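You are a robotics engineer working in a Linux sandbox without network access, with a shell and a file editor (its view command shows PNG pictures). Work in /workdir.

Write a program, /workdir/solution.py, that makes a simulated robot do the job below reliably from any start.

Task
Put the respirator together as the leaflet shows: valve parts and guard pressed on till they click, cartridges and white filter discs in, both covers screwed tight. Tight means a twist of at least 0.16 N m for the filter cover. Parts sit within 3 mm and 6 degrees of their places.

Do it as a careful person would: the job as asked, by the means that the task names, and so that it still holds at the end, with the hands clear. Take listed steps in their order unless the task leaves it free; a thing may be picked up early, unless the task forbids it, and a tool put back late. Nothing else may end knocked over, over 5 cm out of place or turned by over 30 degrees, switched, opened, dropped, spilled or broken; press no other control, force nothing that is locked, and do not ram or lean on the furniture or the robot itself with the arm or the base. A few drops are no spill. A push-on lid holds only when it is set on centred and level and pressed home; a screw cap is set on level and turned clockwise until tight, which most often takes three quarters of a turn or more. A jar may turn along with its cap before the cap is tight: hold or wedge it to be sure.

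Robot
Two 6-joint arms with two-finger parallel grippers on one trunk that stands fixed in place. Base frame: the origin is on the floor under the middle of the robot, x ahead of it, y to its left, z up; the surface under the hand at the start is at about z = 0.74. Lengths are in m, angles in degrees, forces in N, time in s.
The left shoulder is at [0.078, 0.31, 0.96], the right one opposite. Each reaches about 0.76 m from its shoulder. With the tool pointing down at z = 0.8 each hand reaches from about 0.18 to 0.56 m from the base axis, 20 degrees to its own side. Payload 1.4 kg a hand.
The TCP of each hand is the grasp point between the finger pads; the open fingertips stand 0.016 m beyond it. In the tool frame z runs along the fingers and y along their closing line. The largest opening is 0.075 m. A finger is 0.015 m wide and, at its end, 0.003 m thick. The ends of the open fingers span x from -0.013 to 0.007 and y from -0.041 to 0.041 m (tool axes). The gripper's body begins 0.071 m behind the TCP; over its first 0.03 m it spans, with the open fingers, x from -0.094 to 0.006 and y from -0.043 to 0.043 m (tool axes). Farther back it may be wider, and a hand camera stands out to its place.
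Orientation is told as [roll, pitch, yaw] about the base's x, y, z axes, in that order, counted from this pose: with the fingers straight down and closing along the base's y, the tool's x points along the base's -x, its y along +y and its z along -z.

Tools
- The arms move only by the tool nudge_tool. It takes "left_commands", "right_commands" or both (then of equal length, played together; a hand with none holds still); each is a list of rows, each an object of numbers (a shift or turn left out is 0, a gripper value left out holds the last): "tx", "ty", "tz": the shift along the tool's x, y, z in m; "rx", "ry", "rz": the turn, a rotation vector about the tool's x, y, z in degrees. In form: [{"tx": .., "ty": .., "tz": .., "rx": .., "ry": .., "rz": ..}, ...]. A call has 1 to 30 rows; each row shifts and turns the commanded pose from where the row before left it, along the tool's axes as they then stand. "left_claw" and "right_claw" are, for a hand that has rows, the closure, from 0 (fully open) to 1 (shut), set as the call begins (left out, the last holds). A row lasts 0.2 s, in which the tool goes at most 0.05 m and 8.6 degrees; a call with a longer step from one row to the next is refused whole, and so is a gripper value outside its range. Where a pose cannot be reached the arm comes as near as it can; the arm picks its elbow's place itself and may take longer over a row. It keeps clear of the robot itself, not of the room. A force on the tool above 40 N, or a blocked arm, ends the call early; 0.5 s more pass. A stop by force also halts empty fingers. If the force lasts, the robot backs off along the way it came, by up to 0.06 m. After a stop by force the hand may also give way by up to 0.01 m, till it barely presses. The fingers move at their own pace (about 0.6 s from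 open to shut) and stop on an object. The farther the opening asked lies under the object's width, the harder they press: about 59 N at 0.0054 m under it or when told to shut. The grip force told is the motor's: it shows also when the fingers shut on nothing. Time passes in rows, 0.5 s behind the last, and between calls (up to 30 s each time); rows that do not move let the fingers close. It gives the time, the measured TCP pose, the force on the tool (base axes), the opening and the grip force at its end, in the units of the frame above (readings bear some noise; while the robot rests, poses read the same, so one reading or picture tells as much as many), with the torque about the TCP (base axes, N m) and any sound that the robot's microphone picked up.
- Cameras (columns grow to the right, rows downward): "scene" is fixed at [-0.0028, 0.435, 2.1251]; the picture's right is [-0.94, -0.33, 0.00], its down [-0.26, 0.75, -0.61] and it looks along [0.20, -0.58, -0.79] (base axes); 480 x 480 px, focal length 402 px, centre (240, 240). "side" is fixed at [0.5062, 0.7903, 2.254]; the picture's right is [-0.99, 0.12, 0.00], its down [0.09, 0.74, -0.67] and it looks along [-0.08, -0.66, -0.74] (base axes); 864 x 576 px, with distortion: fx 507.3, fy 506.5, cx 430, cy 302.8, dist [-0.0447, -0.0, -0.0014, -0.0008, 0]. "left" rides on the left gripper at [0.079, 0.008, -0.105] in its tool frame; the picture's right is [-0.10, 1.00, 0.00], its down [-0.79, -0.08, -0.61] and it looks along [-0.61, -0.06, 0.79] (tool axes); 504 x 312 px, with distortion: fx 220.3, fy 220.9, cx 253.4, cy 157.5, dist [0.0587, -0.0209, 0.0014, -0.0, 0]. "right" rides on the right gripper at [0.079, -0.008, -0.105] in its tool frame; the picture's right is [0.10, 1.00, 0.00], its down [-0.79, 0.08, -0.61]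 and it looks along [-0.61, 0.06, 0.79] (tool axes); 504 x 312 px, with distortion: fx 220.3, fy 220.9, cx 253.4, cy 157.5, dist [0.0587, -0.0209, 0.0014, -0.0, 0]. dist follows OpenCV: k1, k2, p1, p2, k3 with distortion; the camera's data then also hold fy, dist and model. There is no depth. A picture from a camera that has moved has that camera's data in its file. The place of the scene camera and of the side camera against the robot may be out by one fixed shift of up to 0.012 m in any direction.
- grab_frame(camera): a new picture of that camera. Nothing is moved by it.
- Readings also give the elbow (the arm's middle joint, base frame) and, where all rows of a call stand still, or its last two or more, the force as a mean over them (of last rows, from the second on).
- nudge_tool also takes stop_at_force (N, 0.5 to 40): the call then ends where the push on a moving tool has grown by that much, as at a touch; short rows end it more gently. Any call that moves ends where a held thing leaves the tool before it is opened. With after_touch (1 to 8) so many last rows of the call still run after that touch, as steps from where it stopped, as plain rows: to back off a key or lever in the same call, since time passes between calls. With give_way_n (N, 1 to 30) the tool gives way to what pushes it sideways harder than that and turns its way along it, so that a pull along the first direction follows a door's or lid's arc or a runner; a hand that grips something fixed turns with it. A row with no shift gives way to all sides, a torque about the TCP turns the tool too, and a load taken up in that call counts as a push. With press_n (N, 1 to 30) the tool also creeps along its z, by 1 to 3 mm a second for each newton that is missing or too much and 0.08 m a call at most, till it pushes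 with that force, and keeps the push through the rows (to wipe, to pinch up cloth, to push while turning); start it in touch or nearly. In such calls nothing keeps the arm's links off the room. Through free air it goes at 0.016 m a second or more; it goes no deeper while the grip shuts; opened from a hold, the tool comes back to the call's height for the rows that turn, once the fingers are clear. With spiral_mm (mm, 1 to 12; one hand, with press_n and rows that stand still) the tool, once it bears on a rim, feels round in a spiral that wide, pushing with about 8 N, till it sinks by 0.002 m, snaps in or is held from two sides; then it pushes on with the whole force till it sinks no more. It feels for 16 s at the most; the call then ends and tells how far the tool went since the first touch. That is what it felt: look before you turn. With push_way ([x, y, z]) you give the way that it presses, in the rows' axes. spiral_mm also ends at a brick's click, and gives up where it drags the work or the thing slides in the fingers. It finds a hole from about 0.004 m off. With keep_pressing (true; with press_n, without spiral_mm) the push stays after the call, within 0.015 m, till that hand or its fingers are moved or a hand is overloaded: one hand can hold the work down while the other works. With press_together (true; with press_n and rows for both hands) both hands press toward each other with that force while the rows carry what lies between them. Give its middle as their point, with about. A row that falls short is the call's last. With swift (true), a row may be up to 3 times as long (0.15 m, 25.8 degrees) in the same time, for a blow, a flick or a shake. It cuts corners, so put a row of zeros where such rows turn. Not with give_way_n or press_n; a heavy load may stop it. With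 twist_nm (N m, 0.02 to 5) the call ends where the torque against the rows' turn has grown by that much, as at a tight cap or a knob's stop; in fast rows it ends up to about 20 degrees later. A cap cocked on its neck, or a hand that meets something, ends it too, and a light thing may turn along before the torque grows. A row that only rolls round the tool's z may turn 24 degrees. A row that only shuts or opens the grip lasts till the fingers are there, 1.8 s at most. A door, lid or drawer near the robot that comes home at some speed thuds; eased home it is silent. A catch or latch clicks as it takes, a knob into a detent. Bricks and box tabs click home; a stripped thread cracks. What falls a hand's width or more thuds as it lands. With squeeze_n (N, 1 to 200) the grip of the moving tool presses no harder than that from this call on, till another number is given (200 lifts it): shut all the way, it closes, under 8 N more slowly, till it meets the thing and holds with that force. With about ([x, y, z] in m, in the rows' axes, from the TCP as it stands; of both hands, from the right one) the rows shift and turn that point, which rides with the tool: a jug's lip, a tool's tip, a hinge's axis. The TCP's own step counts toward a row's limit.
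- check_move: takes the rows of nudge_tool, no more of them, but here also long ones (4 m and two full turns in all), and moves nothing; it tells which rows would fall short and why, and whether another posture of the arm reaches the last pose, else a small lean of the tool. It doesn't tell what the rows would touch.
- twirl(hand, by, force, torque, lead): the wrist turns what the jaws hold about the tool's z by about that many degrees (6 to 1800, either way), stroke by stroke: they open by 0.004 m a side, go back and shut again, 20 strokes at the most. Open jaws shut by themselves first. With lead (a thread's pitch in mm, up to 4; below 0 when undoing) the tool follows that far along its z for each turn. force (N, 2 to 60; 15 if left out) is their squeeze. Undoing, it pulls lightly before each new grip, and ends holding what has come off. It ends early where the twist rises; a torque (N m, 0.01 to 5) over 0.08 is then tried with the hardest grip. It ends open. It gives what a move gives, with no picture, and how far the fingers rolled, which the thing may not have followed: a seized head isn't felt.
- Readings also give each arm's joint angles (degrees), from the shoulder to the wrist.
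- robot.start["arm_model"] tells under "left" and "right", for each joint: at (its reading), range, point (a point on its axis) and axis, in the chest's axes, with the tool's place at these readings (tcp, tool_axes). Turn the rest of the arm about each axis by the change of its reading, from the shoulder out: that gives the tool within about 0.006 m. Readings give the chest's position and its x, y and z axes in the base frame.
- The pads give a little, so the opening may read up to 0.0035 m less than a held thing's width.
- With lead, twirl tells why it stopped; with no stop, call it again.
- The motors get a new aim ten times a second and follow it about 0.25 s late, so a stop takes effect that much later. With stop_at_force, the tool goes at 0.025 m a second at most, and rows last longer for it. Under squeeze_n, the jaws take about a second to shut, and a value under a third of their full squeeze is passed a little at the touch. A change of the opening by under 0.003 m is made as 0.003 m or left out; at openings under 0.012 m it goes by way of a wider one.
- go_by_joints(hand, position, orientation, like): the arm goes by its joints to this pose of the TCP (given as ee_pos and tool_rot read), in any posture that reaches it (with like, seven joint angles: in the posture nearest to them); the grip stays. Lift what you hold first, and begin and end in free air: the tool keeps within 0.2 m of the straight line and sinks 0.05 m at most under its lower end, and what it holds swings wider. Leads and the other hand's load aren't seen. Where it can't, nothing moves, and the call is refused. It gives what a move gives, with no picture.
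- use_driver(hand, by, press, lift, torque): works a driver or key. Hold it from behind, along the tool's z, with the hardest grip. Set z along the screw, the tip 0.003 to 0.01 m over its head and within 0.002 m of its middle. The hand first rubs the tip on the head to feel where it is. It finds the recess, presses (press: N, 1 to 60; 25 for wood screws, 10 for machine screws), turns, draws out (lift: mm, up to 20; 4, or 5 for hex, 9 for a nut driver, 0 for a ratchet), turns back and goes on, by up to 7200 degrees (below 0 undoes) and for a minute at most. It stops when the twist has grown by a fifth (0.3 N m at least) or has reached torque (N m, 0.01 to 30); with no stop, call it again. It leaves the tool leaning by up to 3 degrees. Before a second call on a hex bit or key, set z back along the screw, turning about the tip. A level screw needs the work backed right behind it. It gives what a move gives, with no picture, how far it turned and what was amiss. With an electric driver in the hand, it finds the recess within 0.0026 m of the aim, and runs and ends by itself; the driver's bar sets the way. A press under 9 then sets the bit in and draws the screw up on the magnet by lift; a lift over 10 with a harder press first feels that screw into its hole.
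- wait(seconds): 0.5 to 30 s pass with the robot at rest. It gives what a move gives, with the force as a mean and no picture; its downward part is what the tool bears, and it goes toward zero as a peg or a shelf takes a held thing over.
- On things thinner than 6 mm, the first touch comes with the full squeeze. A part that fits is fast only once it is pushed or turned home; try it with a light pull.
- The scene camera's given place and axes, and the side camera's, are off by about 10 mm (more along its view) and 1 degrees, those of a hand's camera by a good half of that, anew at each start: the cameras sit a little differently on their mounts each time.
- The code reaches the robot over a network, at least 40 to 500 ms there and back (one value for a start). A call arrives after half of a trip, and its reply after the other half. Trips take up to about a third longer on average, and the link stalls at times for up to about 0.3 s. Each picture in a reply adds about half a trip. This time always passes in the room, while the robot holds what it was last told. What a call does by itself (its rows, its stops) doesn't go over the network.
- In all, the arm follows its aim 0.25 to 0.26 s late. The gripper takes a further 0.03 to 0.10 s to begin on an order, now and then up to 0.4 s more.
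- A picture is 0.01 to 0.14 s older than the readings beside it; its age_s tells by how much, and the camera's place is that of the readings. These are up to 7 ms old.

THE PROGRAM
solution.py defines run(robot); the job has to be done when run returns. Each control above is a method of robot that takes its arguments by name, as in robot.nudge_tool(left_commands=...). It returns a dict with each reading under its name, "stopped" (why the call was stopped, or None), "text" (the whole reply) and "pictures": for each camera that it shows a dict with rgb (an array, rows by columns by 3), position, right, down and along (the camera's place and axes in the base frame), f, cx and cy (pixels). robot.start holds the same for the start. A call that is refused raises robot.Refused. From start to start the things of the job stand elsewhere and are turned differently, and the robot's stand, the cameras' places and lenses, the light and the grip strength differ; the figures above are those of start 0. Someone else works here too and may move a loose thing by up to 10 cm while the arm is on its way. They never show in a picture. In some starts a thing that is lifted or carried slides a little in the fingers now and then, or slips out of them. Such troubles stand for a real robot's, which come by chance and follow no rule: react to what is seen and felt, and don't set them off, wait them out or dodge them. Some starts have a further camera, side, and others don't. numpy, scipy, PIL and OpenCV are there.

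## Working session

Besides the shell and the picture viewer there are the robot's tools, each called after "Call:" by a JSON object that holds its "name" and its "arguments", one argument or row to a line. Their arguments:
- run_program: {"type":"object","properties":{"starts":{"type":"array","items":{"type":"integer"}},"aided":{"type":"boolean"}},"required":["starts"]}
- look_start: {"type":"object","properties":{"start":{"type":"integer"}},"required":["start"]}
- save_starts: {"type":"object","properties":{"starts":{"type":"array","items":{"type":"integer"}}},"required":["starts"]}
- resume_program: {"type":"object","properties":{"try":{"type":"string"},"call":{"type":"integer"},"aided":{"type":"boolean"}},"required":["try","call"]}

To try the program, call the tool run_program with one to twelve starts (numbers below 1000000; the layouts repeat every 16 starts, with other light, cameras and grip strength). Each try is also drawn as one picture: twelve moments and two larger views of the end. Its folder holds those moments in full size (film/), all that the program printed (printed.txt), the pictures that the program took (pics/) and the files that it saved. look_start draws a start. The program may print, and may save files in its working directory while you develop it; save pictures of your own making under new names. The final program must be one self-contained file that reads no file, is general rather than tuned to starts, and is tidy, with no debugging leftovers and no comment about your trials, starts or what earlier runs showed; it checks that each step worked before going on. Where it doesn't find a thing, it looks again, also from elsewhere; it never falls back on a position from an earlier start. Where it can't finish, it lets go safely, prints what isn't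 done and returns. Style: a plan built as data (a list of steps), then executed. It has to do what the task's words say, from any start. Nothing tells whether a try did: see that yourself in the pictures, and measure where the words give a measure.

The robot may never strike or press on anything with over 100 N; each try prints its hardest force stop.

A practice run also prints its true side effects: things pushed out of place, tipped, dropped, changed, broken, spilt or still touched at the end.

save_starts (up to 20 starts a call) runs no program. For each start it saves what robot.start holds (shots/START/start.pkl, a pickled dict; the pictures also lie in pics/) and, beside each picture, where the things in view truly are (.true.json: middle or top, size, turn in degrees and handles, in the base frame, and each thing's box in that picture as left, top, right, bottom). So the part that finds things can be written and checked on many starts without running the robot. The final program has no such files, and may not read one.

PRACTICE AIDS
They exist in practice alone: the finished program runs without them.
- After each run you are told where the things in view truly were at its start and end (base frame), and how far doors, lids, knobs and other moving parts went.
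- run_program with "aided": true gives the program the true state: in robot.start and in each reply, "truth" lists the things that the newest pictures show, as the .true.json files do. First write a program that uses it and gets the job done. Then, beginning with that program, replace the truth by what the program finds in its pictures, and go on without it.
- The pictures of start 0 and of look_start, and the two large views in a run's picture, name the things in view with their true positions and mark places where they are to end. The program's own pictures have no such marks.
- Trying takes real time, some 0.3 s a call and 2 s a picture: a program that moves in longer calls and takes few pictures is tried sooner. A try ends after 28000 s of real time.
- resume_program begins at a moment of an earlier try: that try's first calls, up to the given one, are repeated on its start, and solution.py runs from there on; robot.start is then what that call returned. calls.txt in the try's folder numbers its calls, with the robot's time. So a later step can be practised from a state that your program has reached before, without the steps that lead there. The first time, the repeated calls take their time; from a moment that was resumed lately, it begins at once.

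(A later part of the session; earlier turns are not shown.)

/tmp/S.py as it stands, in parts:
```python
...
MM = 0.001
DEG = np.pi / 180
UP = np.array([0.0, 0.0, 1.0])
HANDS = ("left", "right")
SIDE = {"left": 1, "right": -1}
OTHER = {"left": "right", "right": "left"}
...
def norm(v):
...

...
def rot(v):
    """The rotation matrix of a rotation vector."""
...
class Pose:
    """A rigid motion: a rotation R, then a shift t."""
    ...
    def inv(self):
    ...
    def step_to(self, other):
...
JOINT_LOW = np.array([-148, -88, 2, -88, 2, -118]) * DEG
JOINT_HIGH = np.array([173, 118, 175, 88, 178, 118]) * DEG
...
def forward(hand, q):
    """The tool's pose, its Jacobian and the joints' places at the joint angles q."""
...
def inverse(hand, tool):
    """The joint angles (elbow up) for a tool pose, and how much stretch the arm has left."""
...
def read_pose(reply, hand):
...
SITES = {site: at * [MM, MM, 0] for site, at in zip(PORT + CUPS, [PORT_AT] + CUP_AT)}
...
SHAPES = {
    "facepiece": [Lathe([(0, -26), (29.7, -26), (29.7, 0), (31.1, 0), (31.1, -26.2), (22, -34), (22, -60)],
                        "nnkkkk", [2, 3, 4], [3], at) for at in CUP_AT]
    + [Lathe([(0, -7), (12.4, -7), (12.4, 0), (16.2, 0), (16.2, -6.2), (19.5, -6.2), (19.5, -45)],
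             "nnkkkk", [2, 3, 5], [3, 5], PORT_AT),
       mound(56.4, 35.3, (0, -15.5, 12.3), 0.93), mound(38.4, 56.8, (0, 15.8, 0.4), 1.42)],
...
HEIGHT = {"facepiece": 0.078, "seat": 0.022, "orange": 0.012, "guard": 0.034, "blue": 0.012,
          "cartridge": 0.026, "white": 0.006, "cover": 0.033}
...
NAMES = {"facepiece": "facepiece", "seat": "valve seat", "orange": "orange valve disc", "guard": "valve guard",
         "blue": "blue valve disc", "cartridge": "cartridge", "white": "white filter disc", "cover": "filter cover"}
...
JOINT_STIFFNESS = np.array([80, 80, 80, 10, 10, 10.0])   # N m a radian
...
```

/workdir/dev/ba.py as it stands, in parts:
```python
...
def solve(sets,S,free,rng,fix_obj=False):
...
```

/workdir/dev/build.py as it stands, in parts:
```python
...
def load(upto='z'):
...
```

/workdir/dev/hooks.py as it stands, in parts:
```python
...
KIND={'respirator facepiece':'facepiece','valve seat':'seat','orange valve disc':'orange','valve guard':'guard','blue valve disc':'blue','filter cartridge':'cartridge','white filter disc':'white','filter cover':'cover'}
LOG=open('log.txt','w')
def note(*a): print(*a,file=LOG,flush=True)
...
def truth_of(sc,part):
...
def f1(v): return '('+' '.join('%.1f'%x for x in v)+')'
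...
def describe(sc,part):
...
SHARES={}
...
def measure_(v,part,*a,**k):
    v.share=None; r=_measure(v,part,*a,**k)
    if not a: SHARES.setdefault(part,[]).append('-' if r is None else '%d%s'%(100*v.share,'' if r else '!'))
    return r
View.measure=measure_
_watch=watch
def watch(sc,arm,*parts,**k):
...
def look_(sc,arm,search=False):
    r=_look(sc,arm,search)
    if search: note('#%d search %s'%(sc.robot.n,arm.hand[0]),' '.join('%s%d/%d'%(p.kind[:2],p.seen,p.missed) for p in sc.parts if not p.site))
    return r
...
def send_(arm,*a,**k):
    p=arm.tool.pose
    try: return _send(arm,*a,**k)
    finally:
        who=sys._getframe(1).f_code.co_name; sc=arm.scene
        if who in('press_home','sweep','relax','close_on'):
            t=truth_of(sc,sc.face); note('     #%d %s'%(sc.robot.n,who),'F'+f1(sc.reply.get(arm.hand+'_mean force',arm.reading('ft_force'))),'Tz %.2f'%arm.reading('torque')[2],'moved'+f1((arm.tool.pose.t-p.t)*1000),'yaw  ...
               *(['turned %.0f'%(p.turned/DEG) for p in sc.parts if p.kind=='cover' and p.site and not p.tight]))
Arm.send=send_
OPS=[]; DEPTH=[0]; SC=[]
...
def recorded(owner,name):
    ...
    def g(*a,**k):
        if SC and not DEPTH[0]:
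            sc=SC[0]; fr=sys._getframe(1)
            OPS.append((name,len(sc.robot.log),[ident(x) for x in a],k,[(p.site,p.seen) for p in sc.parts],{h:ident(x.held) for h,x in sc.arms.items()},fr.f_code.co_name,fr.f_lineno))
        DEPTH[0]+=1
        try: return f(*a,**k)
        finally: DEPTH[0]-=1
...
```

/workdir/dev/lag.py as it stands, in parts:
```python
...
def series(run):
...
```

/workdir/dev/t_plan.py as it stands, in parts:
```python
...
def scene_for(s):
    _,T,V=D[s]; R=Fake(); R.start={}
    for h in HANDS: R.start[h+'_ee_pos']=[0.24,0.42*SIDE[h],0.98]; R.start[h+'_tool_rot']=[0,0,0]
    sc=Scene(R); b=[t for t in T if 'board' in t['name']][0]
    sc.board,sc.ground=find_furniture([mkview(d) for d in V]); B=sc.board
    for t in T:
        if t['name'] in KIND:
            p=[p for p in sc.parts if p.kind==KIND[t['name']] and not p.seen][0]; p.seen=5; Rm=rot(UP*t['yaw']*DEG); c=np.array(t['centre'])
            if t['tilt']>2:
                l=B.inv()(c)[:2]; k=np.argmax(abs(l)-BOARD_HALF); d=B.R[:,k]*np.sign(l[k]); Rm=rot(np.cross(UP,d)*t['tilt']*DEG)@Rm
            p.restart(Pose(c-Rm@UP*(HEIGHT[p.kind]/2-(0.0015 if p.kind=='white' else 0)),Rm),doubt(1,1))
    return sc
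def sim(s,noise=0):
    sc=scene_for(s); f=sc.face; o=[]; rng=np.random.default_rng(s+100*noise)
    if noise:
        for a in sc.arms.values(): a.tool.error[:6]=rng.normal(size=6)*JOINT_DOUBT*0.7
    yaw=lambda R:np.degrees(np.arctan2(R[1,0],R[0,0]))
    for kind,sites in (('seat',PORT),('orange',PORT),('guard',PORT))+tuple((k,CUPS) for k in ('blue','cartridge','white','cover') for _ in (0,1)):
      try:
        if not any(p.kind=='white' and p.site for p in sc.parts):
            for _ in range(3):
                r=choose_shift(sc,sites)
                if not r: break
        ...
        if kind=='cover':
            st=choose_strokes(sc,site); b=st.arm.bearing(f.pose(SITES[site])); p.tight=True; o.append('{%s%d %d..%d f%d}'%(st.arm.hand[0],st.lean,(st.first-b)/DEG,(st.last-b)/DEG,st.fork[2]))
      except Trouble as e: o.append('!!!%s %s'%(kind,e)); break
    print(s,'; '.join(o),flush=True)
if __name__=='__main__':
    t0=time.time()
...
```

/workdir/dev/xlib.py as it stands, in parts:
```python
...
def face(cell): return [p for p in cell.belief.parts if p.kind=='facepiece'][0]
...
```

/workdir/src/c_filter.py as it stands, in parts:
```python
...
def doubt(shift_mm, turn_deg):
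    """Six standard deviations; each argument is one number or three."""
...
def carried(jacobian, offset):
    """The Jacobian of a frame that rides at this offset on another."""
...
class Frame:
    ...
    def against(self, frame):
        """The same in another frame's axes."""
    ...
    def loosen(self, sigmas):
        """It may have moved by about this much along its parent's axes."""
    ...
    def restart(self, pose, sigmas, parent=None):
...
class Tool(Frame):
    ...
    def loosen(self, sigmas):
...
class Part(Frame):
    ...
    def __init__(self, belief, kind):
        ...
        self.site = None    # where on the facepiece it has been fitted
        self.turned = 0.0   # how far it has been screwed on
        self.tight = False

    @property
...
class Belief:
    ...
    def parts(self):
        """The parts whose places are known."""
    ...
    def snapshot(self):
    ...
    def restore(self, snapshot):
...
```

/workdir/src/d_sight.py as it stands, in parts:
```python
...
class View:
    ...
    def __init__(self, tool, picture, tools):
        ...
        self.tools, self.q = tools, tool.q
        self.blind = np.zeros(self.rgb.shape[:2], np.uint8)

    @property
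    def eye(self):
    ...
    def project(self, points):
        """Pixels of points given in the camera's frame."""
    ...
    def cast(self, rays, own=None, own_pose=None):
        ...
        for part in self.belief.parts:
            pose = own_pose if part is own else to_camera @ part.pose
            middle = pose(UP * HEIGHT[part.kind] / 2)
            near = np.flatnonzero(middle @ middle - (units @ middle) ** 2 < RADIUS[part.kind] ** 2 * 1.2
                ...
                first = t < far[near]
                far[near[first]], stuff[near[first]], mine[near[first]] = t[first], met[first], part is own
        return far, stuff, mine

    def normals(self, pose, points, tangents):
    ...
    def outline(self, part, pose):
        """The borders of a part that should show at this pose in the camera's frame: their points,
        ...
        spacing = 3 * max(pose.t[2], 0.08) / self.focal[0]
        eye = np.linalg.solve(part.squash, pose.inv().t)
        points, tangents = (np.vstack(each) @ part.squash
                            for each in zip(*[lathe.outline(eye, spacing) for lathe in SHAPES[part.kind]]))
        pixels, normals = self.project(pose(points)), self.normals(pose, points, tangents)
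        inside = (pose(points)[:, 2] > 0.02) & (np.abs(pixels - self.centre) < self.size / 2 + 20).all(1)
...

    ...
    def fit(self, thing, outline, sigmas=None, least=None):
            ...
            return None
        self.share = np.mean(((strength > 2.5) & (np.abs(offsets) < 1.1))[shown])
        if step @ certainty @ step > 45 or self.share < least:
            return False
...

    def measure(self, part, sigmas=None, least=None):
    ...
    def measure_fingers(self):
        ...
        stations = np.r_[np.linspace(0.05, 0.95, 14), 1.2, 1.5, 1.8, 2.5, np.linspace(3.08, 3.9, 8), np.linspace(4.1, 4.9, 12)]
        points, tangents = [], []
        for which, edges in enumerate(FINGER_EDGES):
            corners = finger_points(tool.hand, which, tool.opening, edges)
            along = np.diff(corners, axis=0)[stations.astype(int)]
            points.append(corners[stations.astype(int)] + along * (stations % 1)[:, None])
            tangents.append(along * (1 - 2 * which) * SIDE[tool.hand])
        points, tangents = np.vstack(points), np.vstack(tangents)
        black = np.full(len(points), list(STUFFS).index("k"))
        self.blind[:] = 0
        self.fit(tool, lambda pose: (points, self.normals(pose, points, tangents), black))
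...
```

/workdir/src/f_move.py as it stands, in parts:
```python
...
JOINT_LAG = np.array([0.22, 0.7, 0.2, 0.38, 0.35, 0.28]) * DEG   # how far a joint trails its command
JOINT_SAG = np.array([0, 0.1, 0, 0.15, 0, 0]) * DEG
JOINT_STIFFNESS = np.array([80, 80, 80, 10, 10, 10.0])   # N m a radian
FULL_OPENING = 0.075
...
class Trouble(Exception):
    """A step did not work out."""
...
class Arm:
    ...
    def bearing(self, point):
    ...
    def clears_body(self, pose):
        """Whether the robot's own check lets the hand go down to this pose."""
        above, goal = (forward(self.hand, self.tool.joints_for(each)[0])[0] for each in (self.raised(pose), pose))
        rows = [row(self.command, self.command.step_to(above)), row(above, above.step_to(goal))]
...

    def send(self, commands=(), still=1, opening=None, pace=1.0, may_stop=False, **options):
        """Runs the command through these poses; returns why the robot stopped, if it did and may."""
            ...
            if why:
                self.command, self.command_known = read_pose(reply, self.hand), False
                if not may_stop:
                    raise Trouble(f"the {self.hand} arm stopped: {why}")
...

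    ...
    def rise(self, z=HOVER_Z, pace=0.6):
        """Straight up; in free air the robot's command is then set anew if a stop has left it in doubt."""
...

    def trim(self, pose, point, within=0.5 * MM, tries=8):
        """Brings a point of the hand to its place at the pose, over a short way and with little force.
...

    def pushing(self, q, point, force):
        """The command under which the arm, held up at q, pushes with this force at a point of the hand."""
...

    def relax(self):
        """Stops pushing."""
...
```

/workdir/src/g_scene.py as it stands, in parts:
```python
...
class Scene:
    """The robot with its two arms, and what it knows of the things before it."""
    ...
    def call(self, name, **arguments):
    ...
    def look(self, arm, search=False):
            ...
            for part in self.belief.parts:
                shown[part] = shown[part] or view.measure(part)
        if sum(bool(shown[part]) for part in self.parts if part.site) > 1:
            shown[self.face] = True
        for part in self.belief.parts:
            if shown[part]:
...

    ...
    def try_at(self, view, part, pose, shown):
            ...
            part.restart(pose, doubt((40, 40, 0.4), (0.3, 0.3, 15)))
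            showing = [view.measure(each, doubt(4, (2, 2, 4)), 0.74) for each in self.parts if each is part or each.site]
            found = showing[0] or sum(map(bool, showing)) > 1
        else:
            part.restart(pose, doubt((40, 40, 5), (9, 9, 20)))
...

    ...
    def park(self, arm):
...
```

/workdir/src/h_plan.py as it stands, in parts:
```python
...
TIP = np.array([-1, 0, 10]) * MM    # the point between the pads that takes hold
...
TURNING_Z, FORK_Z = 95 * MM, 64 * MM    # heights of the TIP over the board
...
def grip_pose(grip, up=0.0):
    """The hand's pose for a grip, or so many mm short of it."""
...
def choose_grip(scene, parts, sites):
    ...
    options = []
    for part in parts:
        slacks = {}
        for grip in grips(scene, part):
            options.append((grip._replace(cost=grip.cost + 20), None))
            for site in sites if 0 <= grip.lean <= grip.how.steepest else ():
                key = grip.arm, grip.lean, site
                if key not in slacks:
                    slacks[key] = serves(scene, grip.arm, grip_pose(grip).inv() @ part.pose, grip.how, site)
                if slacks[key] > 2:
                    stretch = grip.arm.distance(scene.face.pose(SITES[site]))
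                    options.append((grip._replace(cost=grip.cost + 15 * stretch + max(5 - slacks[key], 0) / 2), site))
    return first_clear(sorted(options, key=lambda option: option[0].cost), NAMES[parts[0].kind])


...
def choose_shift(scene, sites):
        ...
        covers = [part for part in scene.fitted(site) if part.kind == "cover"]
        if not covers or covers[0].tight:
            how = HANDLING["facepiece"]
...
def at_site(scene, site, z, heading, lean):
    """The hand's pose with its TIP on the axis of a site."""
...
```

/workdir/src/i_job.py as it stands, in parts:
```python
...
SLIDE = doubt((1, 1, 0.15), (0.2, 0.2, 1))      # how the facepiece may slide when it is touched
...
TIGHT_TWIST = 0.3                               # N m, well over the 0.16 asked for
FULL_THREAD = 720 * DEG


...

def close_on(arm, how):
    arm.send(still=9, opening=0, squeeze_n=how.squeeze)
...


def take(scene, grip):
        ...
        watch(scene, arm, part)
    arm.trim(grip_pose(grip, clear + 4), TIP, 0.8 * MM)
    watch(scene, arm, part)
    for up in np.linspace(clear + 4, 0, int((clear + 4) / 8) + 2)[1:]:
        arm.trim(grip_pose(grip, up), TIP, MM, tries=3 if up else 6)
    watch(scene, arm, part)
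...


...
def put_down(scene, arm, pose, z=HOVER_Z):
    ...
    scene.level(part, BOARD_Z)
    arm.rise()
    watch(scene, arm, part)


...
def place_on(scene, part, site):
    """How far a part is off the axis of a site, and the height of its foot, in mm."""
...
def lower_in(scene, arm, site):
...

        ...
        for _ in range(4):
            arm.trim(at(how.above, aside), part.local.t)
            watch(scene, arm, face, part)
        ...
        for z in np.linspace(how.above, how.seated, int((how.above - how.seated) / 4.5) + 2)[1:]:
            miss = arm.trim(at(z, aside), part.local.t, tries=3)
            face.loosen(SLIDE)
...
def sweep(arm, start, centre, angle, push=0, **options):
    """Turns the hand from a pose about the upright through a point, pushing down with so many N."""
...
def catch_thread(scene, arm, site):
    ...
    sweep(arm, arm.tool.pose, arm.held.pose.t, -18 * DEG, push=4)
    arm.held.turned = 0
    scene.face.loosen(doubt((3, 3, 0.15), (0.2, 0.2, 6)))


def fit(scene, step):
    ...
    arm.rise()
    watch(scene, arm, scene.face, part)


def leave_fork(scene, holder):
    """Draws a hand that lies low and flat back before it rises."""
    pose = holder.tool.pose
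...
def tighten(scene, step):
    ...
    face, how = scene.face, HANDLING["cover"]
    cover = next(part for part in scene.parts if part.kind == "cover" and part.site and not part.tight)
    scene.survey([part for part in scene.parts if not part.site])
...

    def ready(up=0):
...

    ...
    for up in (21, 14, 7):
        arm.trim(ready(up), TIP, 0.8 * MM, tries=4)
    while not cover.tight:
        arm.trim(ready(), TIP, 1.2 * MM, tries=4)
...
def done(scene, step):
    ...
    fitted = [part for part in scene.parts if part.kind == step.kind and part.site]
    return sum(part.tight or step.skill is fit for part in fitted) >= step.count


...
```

```bash
cd /workdir && python3 - <<'E'
import sys; sys.path.insert(0,'/workdir/dev'); from lag import *
for run in ('029_start4','029_start1'):
  L=pickle.load(open(f'/workdir/runs/{run}/log.pkl','rb'))
  def cam(p): return Pose(p['position'],Rotation.from_matrix(np.array([p['right'],p['down'],p['along']]).T).as_matrix())
  M={h:read_pose(L[0][2],h).inv()@cam(L[0][2]['pictures'][h]) for h in HANDS}
  print({h:(M[h].t*1000) for h in HANDS})
  last=L[0][2]; E=[]
  for i,(n,kw,r) in enumerate(L):
    if n=='grab_frame':
        h=kw['camera']; now=cam(r['pictures'][h])@M[h].inv(); was=read_pose(last,h); d=was.step_to(now)
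        E.append(np.r_[d[:3]*1000,d[3:]/DEG])
        if run=='029_start4' and 159<i<185: print(i,E[-1],(inverse(h,now)[0]-inverse(h,was)[0])/DEG)
    elif 'time' in r: last=r
  E=np.array(E); print(np.percentile(np.linalg.norm(E[:,:3],axis=1),[10,50,75,90,99]),np.percentile(np.linalg.norm(E[:,3:],axis=1),[10,50,75,90,99]))
print(L[5][2]['pictures']['left']['position'].tolist(),L[5][2]['pictures']['left']['right'].tolist())
E
```

```text
{'left': array([  79.83,    7.26, -104.72]), 'right': array([  79.51,   -7.31, -105.12])}
160 [-0.17 -0.53  0.28  0.02  0.04 -0.07] [ 0.06  0.15 -0.35  0.23 -0.01 -0.01]
162 [ 0.37 -0.45 -0.07  0.07 -0.07  0.02] [ 0.05  0.18 -0.31  0.12  0.11  0.04]
164 [ 0.19 -0.51  0.2   0.06 -0.04 -0.02] [ 0.06  0.16 -0.33  0.18  0.09  0.02]
173 [ 0.2  -0.38  0.35 -0.01 -0.01 -0.01] [ 0.02  0.1  -0.26  0.15  0.    0.01]
177 [ 0.52 -0.73  0.3   0.01 -0.01 -0.  ] [ 0.03  0.26 -0.53  0.28  0.02  0.03]
181 [ 0.27 -0.68  0.19  0.04 -0.04 -0.08] [ 0.06  0.18 -0.36  0.18  0.05 -0.03]
184 [ 0.24 -0.64  0.05  0.07  0.01 -0.02] [ 0.06  0.24 -0.46  0.27  0.06  0.03]
[0.24 0.53 0.7  0.92 1.53] [0.04 0.07 0.1  0.12 0.2 ]
{'left': array([  78.52,    7.28, -104.7 ]), 'right': array([  79.73,   -7.96, -105.34])}
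[0.17 0.33 0.44 0.62 1.3 ] [0.05 0.09 0.12 0.14 0.3 ]
[0.1638, 0.3052, 1.0443] [0.0997, 0.995, 0.0046]
```

```bash
cd /workdir && python3 - <<'E'
import sys; sys.path.insert(0,'/workdir/dev'); from lag import *
for run,h in (('029_start4','left'),('029_start4','right'),('029_start1','right')):
  L=pickle.load(open(f'/workdir/runs/{run}/log.pkl','rb')); X=[];Y=[];Z=[]
  for x in series(run):
    if x[1]!=h or x[0]>1000 or abs(x[3]).max()>3 or x[8][2]>0.88 or abs(x[2]).max()>4: continue
    r=L[x[0]][2]; W=np.r_[r.get(h+'_mean force',r[h+'_ft_force']),r[h+'_torque']]; J=forward(h,x[5]*DEG)[1]
    X.append(np.r_[x[3],1]); Y.append(-J.T@W/JOINT_STIFFNESS/DEG); Z.append(x[2])
  X,Y,Z=map(np.array,(X,Y,Z)); A=np.linalg.lstsq(X,Y,rcond=None)[0]; print(run,h,len(X)); print(A.T); print('res',(Y-X@A).std(0),'sd',Y.std(0))
  for j in (1,2,3,4): print(j,'true lag after + / - moves',np.percentile(Y[Z[:,j]>0.3,j],[20,50,80]),np.percentile(Y[Z[:,j]<-0.3,j],[20,50,80]))
E
```

```text
029_start4 left 320
[[-0.16  0.01  0.01 -0.03  0.04  0.23  0.  ]
 [ 0.45  0.2   0.31  0.17 -0.07 -0.1   0.25]
 [ 1.07 -0.33  0.25  0.44 -0.08 -0.37  0.33]
 [ 6.91 -3.76  0.76  3.07 -0.32 -2.99  1.77]
 [-0.15 -0.04 -0.11 -0.05  0.47 -0.22 -0.04]
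 [-0.38 -0.02  0.02 -0.01 -0.07  0.33  0.03]]
res [0.18 0.48 0.76 4.63 0.53 0.21] sd [0.19 0.51 0.83 5.74 0.55 0.21]
1 true lag after + / - moves [-0.16  0.15  0.41] [-0.18  0.44  0.82]
2 true lag after + / - moves [-0.44  0.41  1.32] [-0.56  0.01  0.66]
3 true lag after + / - moves [-3.34  0.18  4.92] [-3.24  0.56  7.69]
4 true lag after + / - moves [-0.08  0.11  0.4 ] [-0.91 -0.46  0.08]
029_start4 right 184
[[ 0.03  0.01  0.08  0.03 -0.08 -0.23 -0.07]
 [-0.22  0.38  0.71  0.36 -0.21  0.5  -0.13]
 [-0.2   0.01  0.6   0.62 -0.38  0.35 -0.16]
 [-0.9  -1.78  1.94  3.52 -1.86  0.39 -0.53]
 [-0.24  0.01 -0.17  0.13  0.49  0.53  0.14]
 [-0.36  0.01  0.07 -0.19  0.11 -0.08  0.05]]
res [0.14 0.35 0.6  3.19 0.46 0.4 ] sd [0.15 0.45 0.65 3.64 0.49 0.41]
1 true lag after + / - moves [-0.36  0.06  0.27] [-0.29 -0.23 -0.18]
2 true lag after + / - moves [-0.05  0.17  0.5 ] [-1.15 -0.9   0.16]
3 true lag after + / - moves [-6.08 -4.45  1.06] [-3.35 -1.77  0.66]
4 true lag after + / - moves [-0.13  0.45  0.64] [-0.43 -0.1   0.33]
029_start1 right 177
[[-0.31 -0.02  0.03 -0.04 -0.08  0.1   0.01]
 [-0.56  0.34  0.75  0.35 -0.13  0.54  0.12]
 [-1.34 -0.08  0.71  0.5  -0.06  0.71  0.3 ]
 [-7.09 -2.04  1.82  2.21  0.21  3.35  1.58]
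 [ 1.43  0.11 -0.07  0.05  0.54 -0.14 -0.03]
 [-0.3  -0.03  0.12 -0.08 -0.12  0.13 -0.01]]
res [0.16 0.33 0.59 3.04 0.61 0.24] sd [0.17 0.55 0.66 3.51 0.64 0.25]
1 true lag after + / - moves [0.01 0.24 0.44] [-0.25  0.04  0.2 ]
2 true lag after + / - moves [-0.23  0.36  0.97] [-0.99 -0.99 -0.99]
3 true lag after + / - moves [-4.03 -2.38  1.78] [-2.53 -0.78  1.81]
4 true lag after + / - moves [-1.17 -0.05  0.17] [-0.27 -0.02  1.02]
```

```bash
cd /workdir && python3 - <<'E'
import sys; sys.path.insert(0,'/workdir/dev'); from lag import *
for run,h in (('029_start4','left'),('029_start4','right'),('029_start1','right')):
  X=[];Y=[];C=[]
  S=[x for x in series(run) if x[1]==h]
  for x in S:
    if x[0]>1000 or abs(x[3]).max()>2.5 or x[8][2]>0.88 or abs(x[2]).max()>3 or x[6]>6 or abs(x[7][2])>3.5 or abs(x[4]).max()<0.05: continue
    X.append(np.r_[(x[3]+x[2])[1:4],x[4][1:4],1]); Y.append(x[2][1:4])
  X,Y=map(np.array,(X,Y)); A=np.linalg.lstsq(X,Y,rcond=None)[0]; print(run,h,len(X),' cols: want123 dcmd123 1'); print(A.T); print('res',(Y-X@A).std(0),'sd',Y.std(0))
  # same in Cartesian terms (radial, z, pitch)
  X=[];Y=[]
  for x in S:
    if x[0]>1000 or abs(x[3]).max()>2.5 or x[8][2]>0.88 or abs(x[2]).max()>3 or x[6]>6 or abs(x[7][2])>3.5 or abs(x[4]).max()<0.05: continue
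    J=forward(h,x[5]*DEG)[1]; a=-SIDE[h]*x[5][0]*DEG; T=np.array([[np.cos(a)*1000,np.sin(a)*1000,0,0,0,0],[0,0,1000,0,0,0],[0,0,0,-np.sin(a)/DEG,np.cos(a)/DEG,0]])@J*DEG
    X.append(np.r_[T@(x[3]+x[2]),T@x[4],1]); Y.append(T@x[2])
  X,Y=map(np.array,(X,Y)); A=np.linalg.lstsq(X,Y,rcond=None)[0]; print(A.T); print('res',(Y-X@A).std(0),'sd',Y.std(0))
E
```

```text
029_start4 left 284  cols: want123 dcmd123 1
[[ 0.31 -0.02  0.03 -0.07 -0.05 -0.09 -0.01]
 [-0.08  0.43 -0.02  0.2   0.4   0.1   0.2 ]
 [ 0.04 -0.07  0.41 -0.17 -0.27  0.12 -0.14]]
res [0.2  0.32 0.32] sd [0.34 0.45 0.61]
[[ 0.4  -0.05 -0.02  0.01 -0.07 -0.71 -0.42]
 [ 0.25  0.3   0.88  0.55  0.24  2.7  -0.88]
 [-0.02  0.02  0.34 -0.    0.02  0.12  0.06]]
res [1.03 1.67 0.27] sd [1.91 2.89 0.48]
029_start4 right 140  cols: want123 dcmd123 1
[[ 0.35  0.17 -0.13  0.01 -0.06 -0.01  0.  ]
 [ 0.03  0.53  0.04  0.04  0.03 -0.02 -0.01]
 [-0.01 -0.28  0.29 -0.09 -0.01  0.27  0.01]]
res [0.24 0.13 0.23] sd [0.45 0.2  0.53]
[[ 0.42  0.09  0.67 -0.08 -0.2  -1.45  0.02]
 [ 0.71  0.61  3.34 -0.1   0.03 -0.16 -0.06]
 [-0.06 -0.04 -0.05  0.03  0.05  0.38  0.01]]
res [0.88 1.55 0.27] sd [1.59 3.04 0.42]
029_start1 right 139  cols: want123 dcmd123 1
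[[ 0.36  0.12 -0.02 -0.02 -0.17 -0.11 -0.05]
 [ 0.01  0.53 -0.04  0.02  0.36  0.06  0.08]
 [-0.02 -0.26  0.47 -0.04 -0.09  0.07 -0.12]]
res [0.28 0.18 0.22] sd [0.49 0.31 0.55]
[[ 0.41 -0.01  0.06  0.32  0.01  0.96  0.05]
 [ 0.18  0.4   0.63  0.21  0.17  1.69  0.04]
 [ 0.01  0.02  0.47 -0.06 -0.01 -0.23 -0.08]]
res [0.99 1.84 0.3 ] sd [1.66 3.48 0.46]
```

```bash
cd /workdir && python3 - <<'E'
p='src/c_filter.py'; s=open(p).read()
s=s.replace('''        self.turned = 0.0   # how far it has been screwed on
        self.tight = False
''','''        self.firm = False   # whether it is done with, and counts as a piece of the facepiece
''')
open(p,'w').write(s)

p='src/d_sight.py'; s=open(p).read()
s=s.replace('''            pose = own_pose if part is own else to_camera @ part.pose
''','''            riding = part.firm and part.parent is own
            pose = own_pose if part is own else own_pose @ part.local if riding else to_camera @ part.pose
''').replace("t[first], met[first], part is own\n","t[first], met[first], part is own or riding\n")
a=s.index("        eye = np.linalg.solve(part.squash"); b=s.index("        pixels, normals = self.project(pose(points)), self.normals(pose, points, tangents)")
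s=s[:a]+'''        points, tangents = [], []
        for piece in [part] + [each for each in self.belief.parts if each.firm and each.parent is part]:
            local = Pose() if piece is part else piece.local
            for lathe in SHAPES[piece.kind]:
                places, ways = lathe.outline(np.linalg.solve(piece.squash, (pose @ local).inv().t), spacing)
                points.append(local(places @ piece.squash))
                tangents.append(ways @ piece.squash @ local.R.T)
        points, tangents = np.vstack(points), np.vstack(tangents)
'''+s[b:]
s=s.replace('''        self.share = np.mean(((strength > 2.5) & (np.abs(offsets) < 1.1))[shown])
        if step @ certainty @ step > 45 or self.share < least:''','''        self.shares[thing] = np.mean(((strength > 2.5) & (np.abs(offsets) < 1.1))[shown])
        if step @ certainty @ step > 45 or self.shares[thing] < least:''')
s=s.replace('''        self.blind = np.zeros(self.rgb.shape[:2], np.uint8)
''','''        self.blind = np.zeros(self.rgb.shape[:2], np.uint8)
        self.shares = {}    # how much of each thing's outline was found
''')
open(p,'w').write(s)

p='src/g_scene.py'; s=open(p).read()
s=s.replace('''                shown[part] = shown[part] or view.measure(part)
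        if sum(bool(shown[part]) for part in self.parts if part.site) > 1:
            shown[self.face] = True
''','''                if not part.firm and not shown[part]:
                    shown[part] = view.measure(part)
''')
s=s.replace('''            showing = [view.measure(each, doubt(4, (2, 2, 4)), 0.74) for each in self.parts if each is part or each.site]
            found = showing[0] or sum(map(bool, showing)) > 1
''','''            found = view.measure(part, doubt(4, (2, 2, 4)), 0.7)
''')
open(p,'w').write(s)

p='src/h_plan.py'; s=open(p).read()
s=s.replace("covers[0].tight","covers[0].firm")
open(p,'w').write(s)

p='src/f_move.py'; s=open(p).read()
s=s.replace('''        """Whether the robot's own check lets the hand go down to this pose."""
''','''        """Whether the robot's own check lets the hand go down to this pose, with the other arm out of the way."""
        self.scene.park(self.scene.arms[OTHER[self.hand]])
''')
s=s.replace('''self.command, self.command_known = read_pose(reply, self.hand), False
''','''self.command, self.command_known = read_pose(reply, self.hand), "now the measured one" in why
''')
a=s.index("    def trim("); b=s.index("    def pushing(")
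s=s[:a]+'''    def trim(self, pose, point, within=0.5 * MM, over=1.2 * MM, tries=8):
        """Brings a point of the hand to its place at the pose, over a short way and with little force; it may
        stay 'over' too high and 2 mm too low. Only the shoulder and two wrist joints move, as they stick the least."""
        for _ in range(tries):
            miss = self.miss(pose, point)
            joints = [3, 4] if -over < miss[2] < 2 * MM else [1, 3, 4]
            if len(joints) == 2 and norm(miss[:2]) < within:
                break
            now, jacobian, _ = forward(self.hand, self.tool.q)
            turns = np.zeros(6)
            turns[joints] = np.linalg.solve(carried(jacobian, now.R @ point)[:len(joints), joints], miss[:len(joints)])
            way = np.sign(turns) * (np.abs(turns) > 0.06 * DEG)
            rest = self.tool.q - JOINT_SAG
            lag = (inverse(self.hand, self.command)[0] - rest) / JOINT_LAG
            idle = np.clip(lag, -IDLE_LAG, IDLE_LAG)
            poised = rest + JOINT_LAG * np.where(way, way * np.clip(way * lag, 0.85, 2), idle)
            path = np.linspace(poised, poised + turns * np.abs(way), int(norm(miss) / (2.5 * MM)) + 2)[1:]
            self.send([forward(self.hand, q)[0] for q in np.clip(path, JOINT_LOW, JOINT_HIGH)])
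        return self.miss(pose, point)

'''+s[b:]
s=s.replace('''JOINT_SAG =''','''IDLE_LAG = np.array([1.5, 0.6, 5, 0.6, 0.6, 1.5])                # how much of that a resting joint may keep
JOINT_SAG =''')
open(p,'w').write(s)

p='src/i_job.py'; s=open(p).read()
a=s.index("    for part in parts:\n        if shown[part] is False"); b=s.index("def close_on")
s=s[:a]+'''    for part in parts:
        if shown[part] is False:
            share, before = scene.view.shares[part], scene.belief.snapshot()
            part.loosen(doubt(3, 8) if part is arm.held else doubt((4, 4, 0.3), (0.3, 0.3, 5)))
            if not scene.view.measure(part, least=np.clip(share + 0.15, 0.55, 0.72)):
                scene.belief.restore(before)
                if share < (0.3 if part is arm.held else 0.4):
                    raise Trouble(f"the {NAMES[part.kind]} has moved")
            part.missed = 0


'''+s[b:]
s=s.replace('''    arm.held.turned = 0
''','').replace('''FULL_THREAD = 720 * DEG
''','''TIGHT_HEIGHT = 69.5                             # mm, of the foot of a cover that is screwed home
''')
s=s.replace('''arm.trim(grip_pose(grip, clear + 4), TIP, 0.8 * MM)''','''arm.trim(grip_pose(grip, clear + 4), TIP, 0.8 * MM, 3 * MM)''')
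s=s.replace('''arm.trim(grip_pose(grip, up), TIP, MM, tries=3 if up else 6)''','''arm.trim(grip_pose(grip, up), TIP, MM, (3 if up else 1.2) * MM, tries=3 if up else 6)''')
s=s.replace('''            arm.trim(at(how.above, aside), part.local.t)''','''            arm.trim(at(how.above, aside), part.local.t, over=2.5 * MM)''')
s=s.replace('''            miss = arm.trim(at(z, aside), part.local.t, tries=3)''','''            miss = arm.trim(at(z, aside), part.local.t, 0.7 * MM, (2 if z > how.seated else 1) * MM, tries=3)''')
s=s.replace('''    watch(scene, arm, scene.face, part)


def leave_fork''','''    watch(scene, arm, scene.face, part)
    part.firm = part.kind != "cover"


def leave_fork''')
s=s.replace("part.site and not part.tight)","part.site and not part.firm)").replace("sum(part.tight or","sum(part.firm or")
a=s.index("    while not cover.tight:"); b=s.index("    arm.rise()\n    leave_fork(scene, holder)")
s=s[:a]+'''    for _ in range(int(950 * DEG / (strokes.first - strokes.last))):
        arm.trim(ready(), TIP, 1.2 * MM, 2.5 * MM, tries=4)
        close_on(arm, how)
        stop = sweep(arm, arm.tool.pose, arm.tool.pose(TIP), strokes.last - strokes.first, push=4,
                     twist_nm=TIGHT_TWIST, may_stop=True)
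        arm.relax()
        arm.send(still=4, opening=FULL_OPENING)
        face.loosen(doubt((6, 6, 0.15), (0.2, 0.2, 8)) if stop else doubt((2, 2, 0.15), (0.2, 0.2, 3)))
        cover.loosen(doubt((0, 0, 0.5), 0))
        watch(scene, arm, face, cover)
        if stop:
            break
        heading = np.arctan2(-arm.tool.pose.R[1, 0], -arm.tool.pose.R[0, 0])
        back = (strokes.first - heading + np.pi / 2) % (2 * np.pi) - np.pi / 2
        sweep(arm, at_site(scene, cover.site, TURNING_Z, heading, strokes.lean), ready()(TIP), back)
        face.loosen(SLIDE)
        watch(scene, arm, face)
    if "torque" not in str(stop) or place_on(scene, cover, cover.site)[1] > TIGHT_HEIGHT + 2:
        raise Trouble("the cover does not screw on as it should")
    cover.restart(Pose(SITES[cover.site] + UP * TIGHT_HEIGHT * MM), doubt(0, 0), face)
    cover.firm = True
'''+s[b:]
s=s.replace("arm.trim(ready(up), TIP, 0.8 * MM, tries=4)","arm.trim(ready(up), TIP, 0.8 * MM, 3 * MM, tries=4)")
open(p,'w').write(s)

p='dev/hooks.py'; s=open(p).read()
s=s.replace("v.share=None; r=","r=").replace("100*v.share,","100*v.shares[part],")
s=s.replace(""",
               *(['turned %.0f'%(p.turned/DEG) for p in sc.parts if p.kind=='cover' and p.site and not p.tight]))""",")")
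s=s.replace("[(p.site,p.seen) for p in sc.parts]","[(p.site,p.seen,p.firm) for p in sc.parts]")
open(p,'w').write(s)
p='dev/t_plan.py'; s=open(p).read()
s=s.replace("p.tight=True","p.firm=True").replace("    sc=Scene(R);","    sc=Scene(R); sc.park=lambda a:None;")
open(p,'w').write(s)
E
cat > dev/replay.py <<'E'
"""replay.py run [upto] : re-runs the estimator on a logged try with the present sources; writes /tmp/rp_<run>.txt and .pkl"""
import sys,os,pickle,io; sys.path.insert(0,'/workdir/dev')
import build; S=build.load('z')
src=open('/workdir/dev/hooks.py').read(); src=src[:src.index('_watch=watch')].replace("LOG=open('log.txt','w')","")
exec(src,S.__dict__); from S import *
def replay(run,upto=10**9,each=None,out=None):
    L=pickle.load(open(f'/workdir/runs/{run}/log.pkl','rb')); OPS,ground=pickle.load(open(f'/workdir/runs/{run}/ops.pkl','rb'))
    class R:
        start=L[0][2]; i=1; seen=[]; n=0
        def next(s):
            name,kw,r=L[s.i]; s.i+=1; s.n+='refused' not in r
            if r.get('truth'): s.seen=r['truth']
            return name,r
        def grab_frame(s,camera):
            name,r=s.next(); assert name=='grab_frame'; p=r['pictures'][camera]
            return {'pictures':{camera:{**p,'rgb':cv2.imdecode(np.frombuffer(p['rgb'],np.uint8),1)[...,::-1]}}}
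        def any(s): return s.cur
    rb=R(); sc=Scene(rb); sc.ground=ground; rec=[]; fresh={}
    def obj(x):
        if isinstance(x,tuple) and x and isinstance(x[0],str) and x[0][0]=='@':
            return {'@part':lambda:sc.parts[x[1]],'@tool':lambda:sc.arms[x[1]].tool,'@arm':lambda:sc.arms[x[1]],'@scene':lambda:sc,'@pose':lambda:Pose(x[1],x[2])}[x[0]]()
        return x
    for name,at,a,k,state,held,who,line in OPS:
        while rb.i<at:
            nm,r=rb.next()
            if 'time' in r: rb.cur=r; sc.call('any')
        if rb.n>upto: break
        a=[obj(x) for x in a]
        for p,st in zip(sc.parts,state):
            p.site=st[0]; p.firm=st[2] if len(st)>2 else bool(p.site and p.kind!='cover' and fresh.get(p,0)<=0)
        for h,x in held.items(): sc.arms[h].held=obj(x)
        if name=='restart': fresh[a[0]]=2
        if name=='watch':
            SHARES.clear(); bad=''
            try: S.watch(*a,**k)
            except Trouble as e: bad=' !!'
            for p in fresh: fresh[p]-=1
            txt='#%d %s %s '%(rb.n,who,a[1].hand[0])+' | '.join(describe(sc,p)+' s'+','.join(SHARES.get(p,[])) for p in a[2:])+bad
            if out: print(txt,file=out,flush=True)
            if each: each(sc,who,a[1],a[2:],bad)
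        else:
            getattr(a[0],name)(*a[1:],**k)
            if name=='look' and out: print('#%d search'%rb.n,' '.join('%s%d/%d'%(p.kind[:2],p.seen,p.missed) for p in sc.parts if not p.site),file=out,flush=True)
    return sc
def true_rel(sc,part):
    t=truth_of(sc,part); tf=truth_of(sc,sc.face)
    if t and tf: return rot(-UP*tf['yaw']*DEG)@(np.array(t['centre'])-tf['centre'])+[0,0,0.039-HEIGHT[part.kind]/2]
def biases(run,upto=10**9):
    rows=[]
    def each(sc,who,arm,parts,bad):
        for p in parts:
            if p is not sc.face and p.parent is not None and (tr:=true_rel(sc,p)) is not None and tr[2]<0.105 and tr[2]>0.045:
                rel=p.against(sc.face)[0]; d=sc.face.pose.R@(rel(UP*HEIGHT[p.kind]/2)-UP*HEIGHT[p.kind]/2-tr); b=arm.bearing(p.pose.t)
                if truth_of(sc,sc.face)['tilt']==0: rows.append((p.kind,'held' if p is arm.held else 'on',arm.hand,rot(-UP*b)@d*1000,sc.view.shares.get(p,np.nan),sc.view.shares.get(sc.face,np.nan)))
    replay(run,upto,each,open('/tmp/rp_%s.txt'%run,'w')); pickle.dump(rows,open('/tmp/rp_%s.pkl'%run,'wb')); return rows
def table(rows):
    for key in dict.fromkeys(r[:3] for r in rows):
        x=[r for r in rows if r[:3]==key]; d=np.array([r[3] for r in x]); print('%-9s %-4s %-5s n%3d  out/side/z'%(*key,len(x)),f1(d.mean(0)),'sd',f1(d.std(0)),'share min %.2f face %.2f'%(np.nanmin([r[4] for r in x]+[1]),np.nanmin([r[5] for r in x]+[1])))
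if __name__=='__main__':
    table(biases(sys.argv[1],int(sys.argv[2]) if len(sys.argv)>2 else 10**9))
E
export OMP_NUM_THREADS=1; (time python3 dev/replay.py 029_start4 1140) > /tmp/o4.txt 2>&1 & python3 dev/replay.py 029_start1 2>&1 | tail -20; wait; tail -25 /tmp/o4.txt
```

```text
seat      held right n  7  out/side/z (1.6 -0.3 -1.8) sd (0.2 0.3 0.4) share min 0.70 face 0.78
seat      on   right n  1  out/side/z (1.1 0.1 -1.3) sd (0.0 0.0 0.0) share min 0.98 face 0.79
orange    held right n 14  out/side/z (-0.6 0.5 -1.9) sd (1.0 0.4 0.6) share min 0.77 face 0.76
orange    on   right n  1  out/side/z (-0.4 0.6 -1.4) sd (0.0 0.0 0.0) share min 1.00 face 0.76
guard     held right n 11  out/side/z (0.1 -0.2 -1.2) sd (0.5 0.3 0.4) share min 0.71 face 0.78
guard     on   right n  1  out/side/z (0.7 1.2 -0.6) sd (0.0 0.0 0.0) share min 0.86 face 0.79
blue      held right n 10  out/side/z (-1.4 0.4 -0.8) sd (1.2 0.7 0.3) share min 0.77 face 0.81
blue      on   right n  1  out/side/z (-0.4 0.4 -1.0) sd (0.0 0.0 0.0) share min 1.00 face 0.83
seat      held left  n  7  out/side/z (2.7 -0.3 -3.3) sd (0.9 0.3 0.3) share min 0.62 face 0.75
seat      on   left  n  1  out/side/z (0.8 1.0 -1.3) sd (0.0 0.0 0.0) share min 0.86 face 0.67
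orange    held left  n  9  out/side/z (-1.0 0.2 -1.4) sd (0.6 0.7 0.9) share min 0.85 face 0.71
orange    on   left  n  1  out/side/z (0.3 0.3 -1.7) sd (0.0 0.0 0.0) share min 1.00 face 0.63
guard     held left  n 43  out/side/z (-0.3 0.7 -1.2) sd (0.7 0.5 0.4) share min 0.11 face 0.67
guard     on   left  n  1  out/side/z (0.1 1.2 -1.7) sd (0.0 0.0 0.0) share min 0.70 face 0.66
blue      held right n  9  out/side/z (-0.2 -0.2 -2.5) sd (0.5 0.4 0.4) share min 0.75 face 0.83
blue      on   right n  1  out/side/z (0.2 1.1 -1.3) sd (0.0 0.0 0.0) share min 1.00 face 0.76
blue      held left  n 15  out/side/z (-2.0 -0.4 -1.4) sd (0.3 0.5 0.9) share min 0.56 face 0.68
blue      on   left  n  1  out/side/z (-0.2 -0.3 -2.1) sd (0.0 0.0 0.0) share min 1.00 face 0.81
cartridge held right n  9  out/side/z (1.2 0.3 -2.3) sd (0.6 0.5 0.7) share min 0.91 face 0.73
cartridge on   right n  1  out/side/z (0.4 0.2 -2.5) sd (0.0 0.0 0.0) share min 0.90 face 0.76
cartridge held left  n 10  out/side/z (1.2 -0.3 -3.8) sd (0.6 0.5 0.8) share min 0.90 face 0.72
cartridge on   left  n  1  out/side/z (0.1 -0.7 -4.0) sd (0.0 0.0 0.0) share min 0.92 face 0.79
white     held right n  3  out/side/z (1.5 0.0 0.1) sd (0.7 0.5 1.3) share min 0.66 face 0.61
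white     on   right n  1  out/side/z (-0.6 0.4 -0.3) sd (0.0 0.0 0.0) share min 0.96 face 0.74
white     held left  n  6  out/side/z (-1.0 0.1 -3.6) sd (0.4 0.3 1.8) share min 0.76 face 0.57
white     on   left  n  1  out/side/z (-1.8 -0.5 -0.3) sd (0.0 0.0 0.0) share min 0.79 face 0.64
cover     held right n  7  out/side/z (0.5 0.9 -1.2) sd (1.0 0.3 1.2) share min 0.71 face 0.57
cover     on   right n 17  out/side/z (0.3 0.3 -0.2) sd (0.4 0.5 0.4) share min 0.87 face 0.35

real	0m46.438s
user	0m45.632s
sys	0m1.032s
```

```bash
cd /workdir; ls; ls src dev; wc -l src/*; ls runs | tail -5
```

```text
dev
pics
runs
shots
solution.py
src
start0
dev:
D.pkl
a.png
an1.py
an2.py
ba.py
ba1.py
ba2.pkl
ba2.py
bl.py
build.py
cam0.py
crop.py
dl.py
e0.png
e1.png
e2.png
e3.png
e4.png
e5.png
fing.pkl
fing.py
fing2.py
hooks.py
kfit.py
kin.py
kin0.py
lag.py
lg.sh
lib0.py
m1.py
m_left.png
m_right.png
mk.py
mont.py
mv.py
replay.py
show.py
t.py
t_det.py
t_det2.py
t_ekf.py
t_face.py
t_plan.py
t_ring.py
t_sur.py
v1.py
v2.py
v3.py
v4.py
x1.py
x2.py
x3.py
xlib.py
zoom1.py

src:
a_geom.py
b_shapes.py
c_filter.py
d_sight.py
e_find.py
f_move.py
g_scene.py
h_plan.py
i_job.py
  146 src/a_geom.py
  157 src/b_shapes.py
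  191 src/c_filter.py
  214 src/d_sight.py
  115 src/e_find.py
  146 src/f_move.py
  169 src/g_scene.py
  227 src/h_plan.py
  328 src/i_job.py
 1693 total
026_start1
027_start12
028_start1
029_start1
029_start4
```

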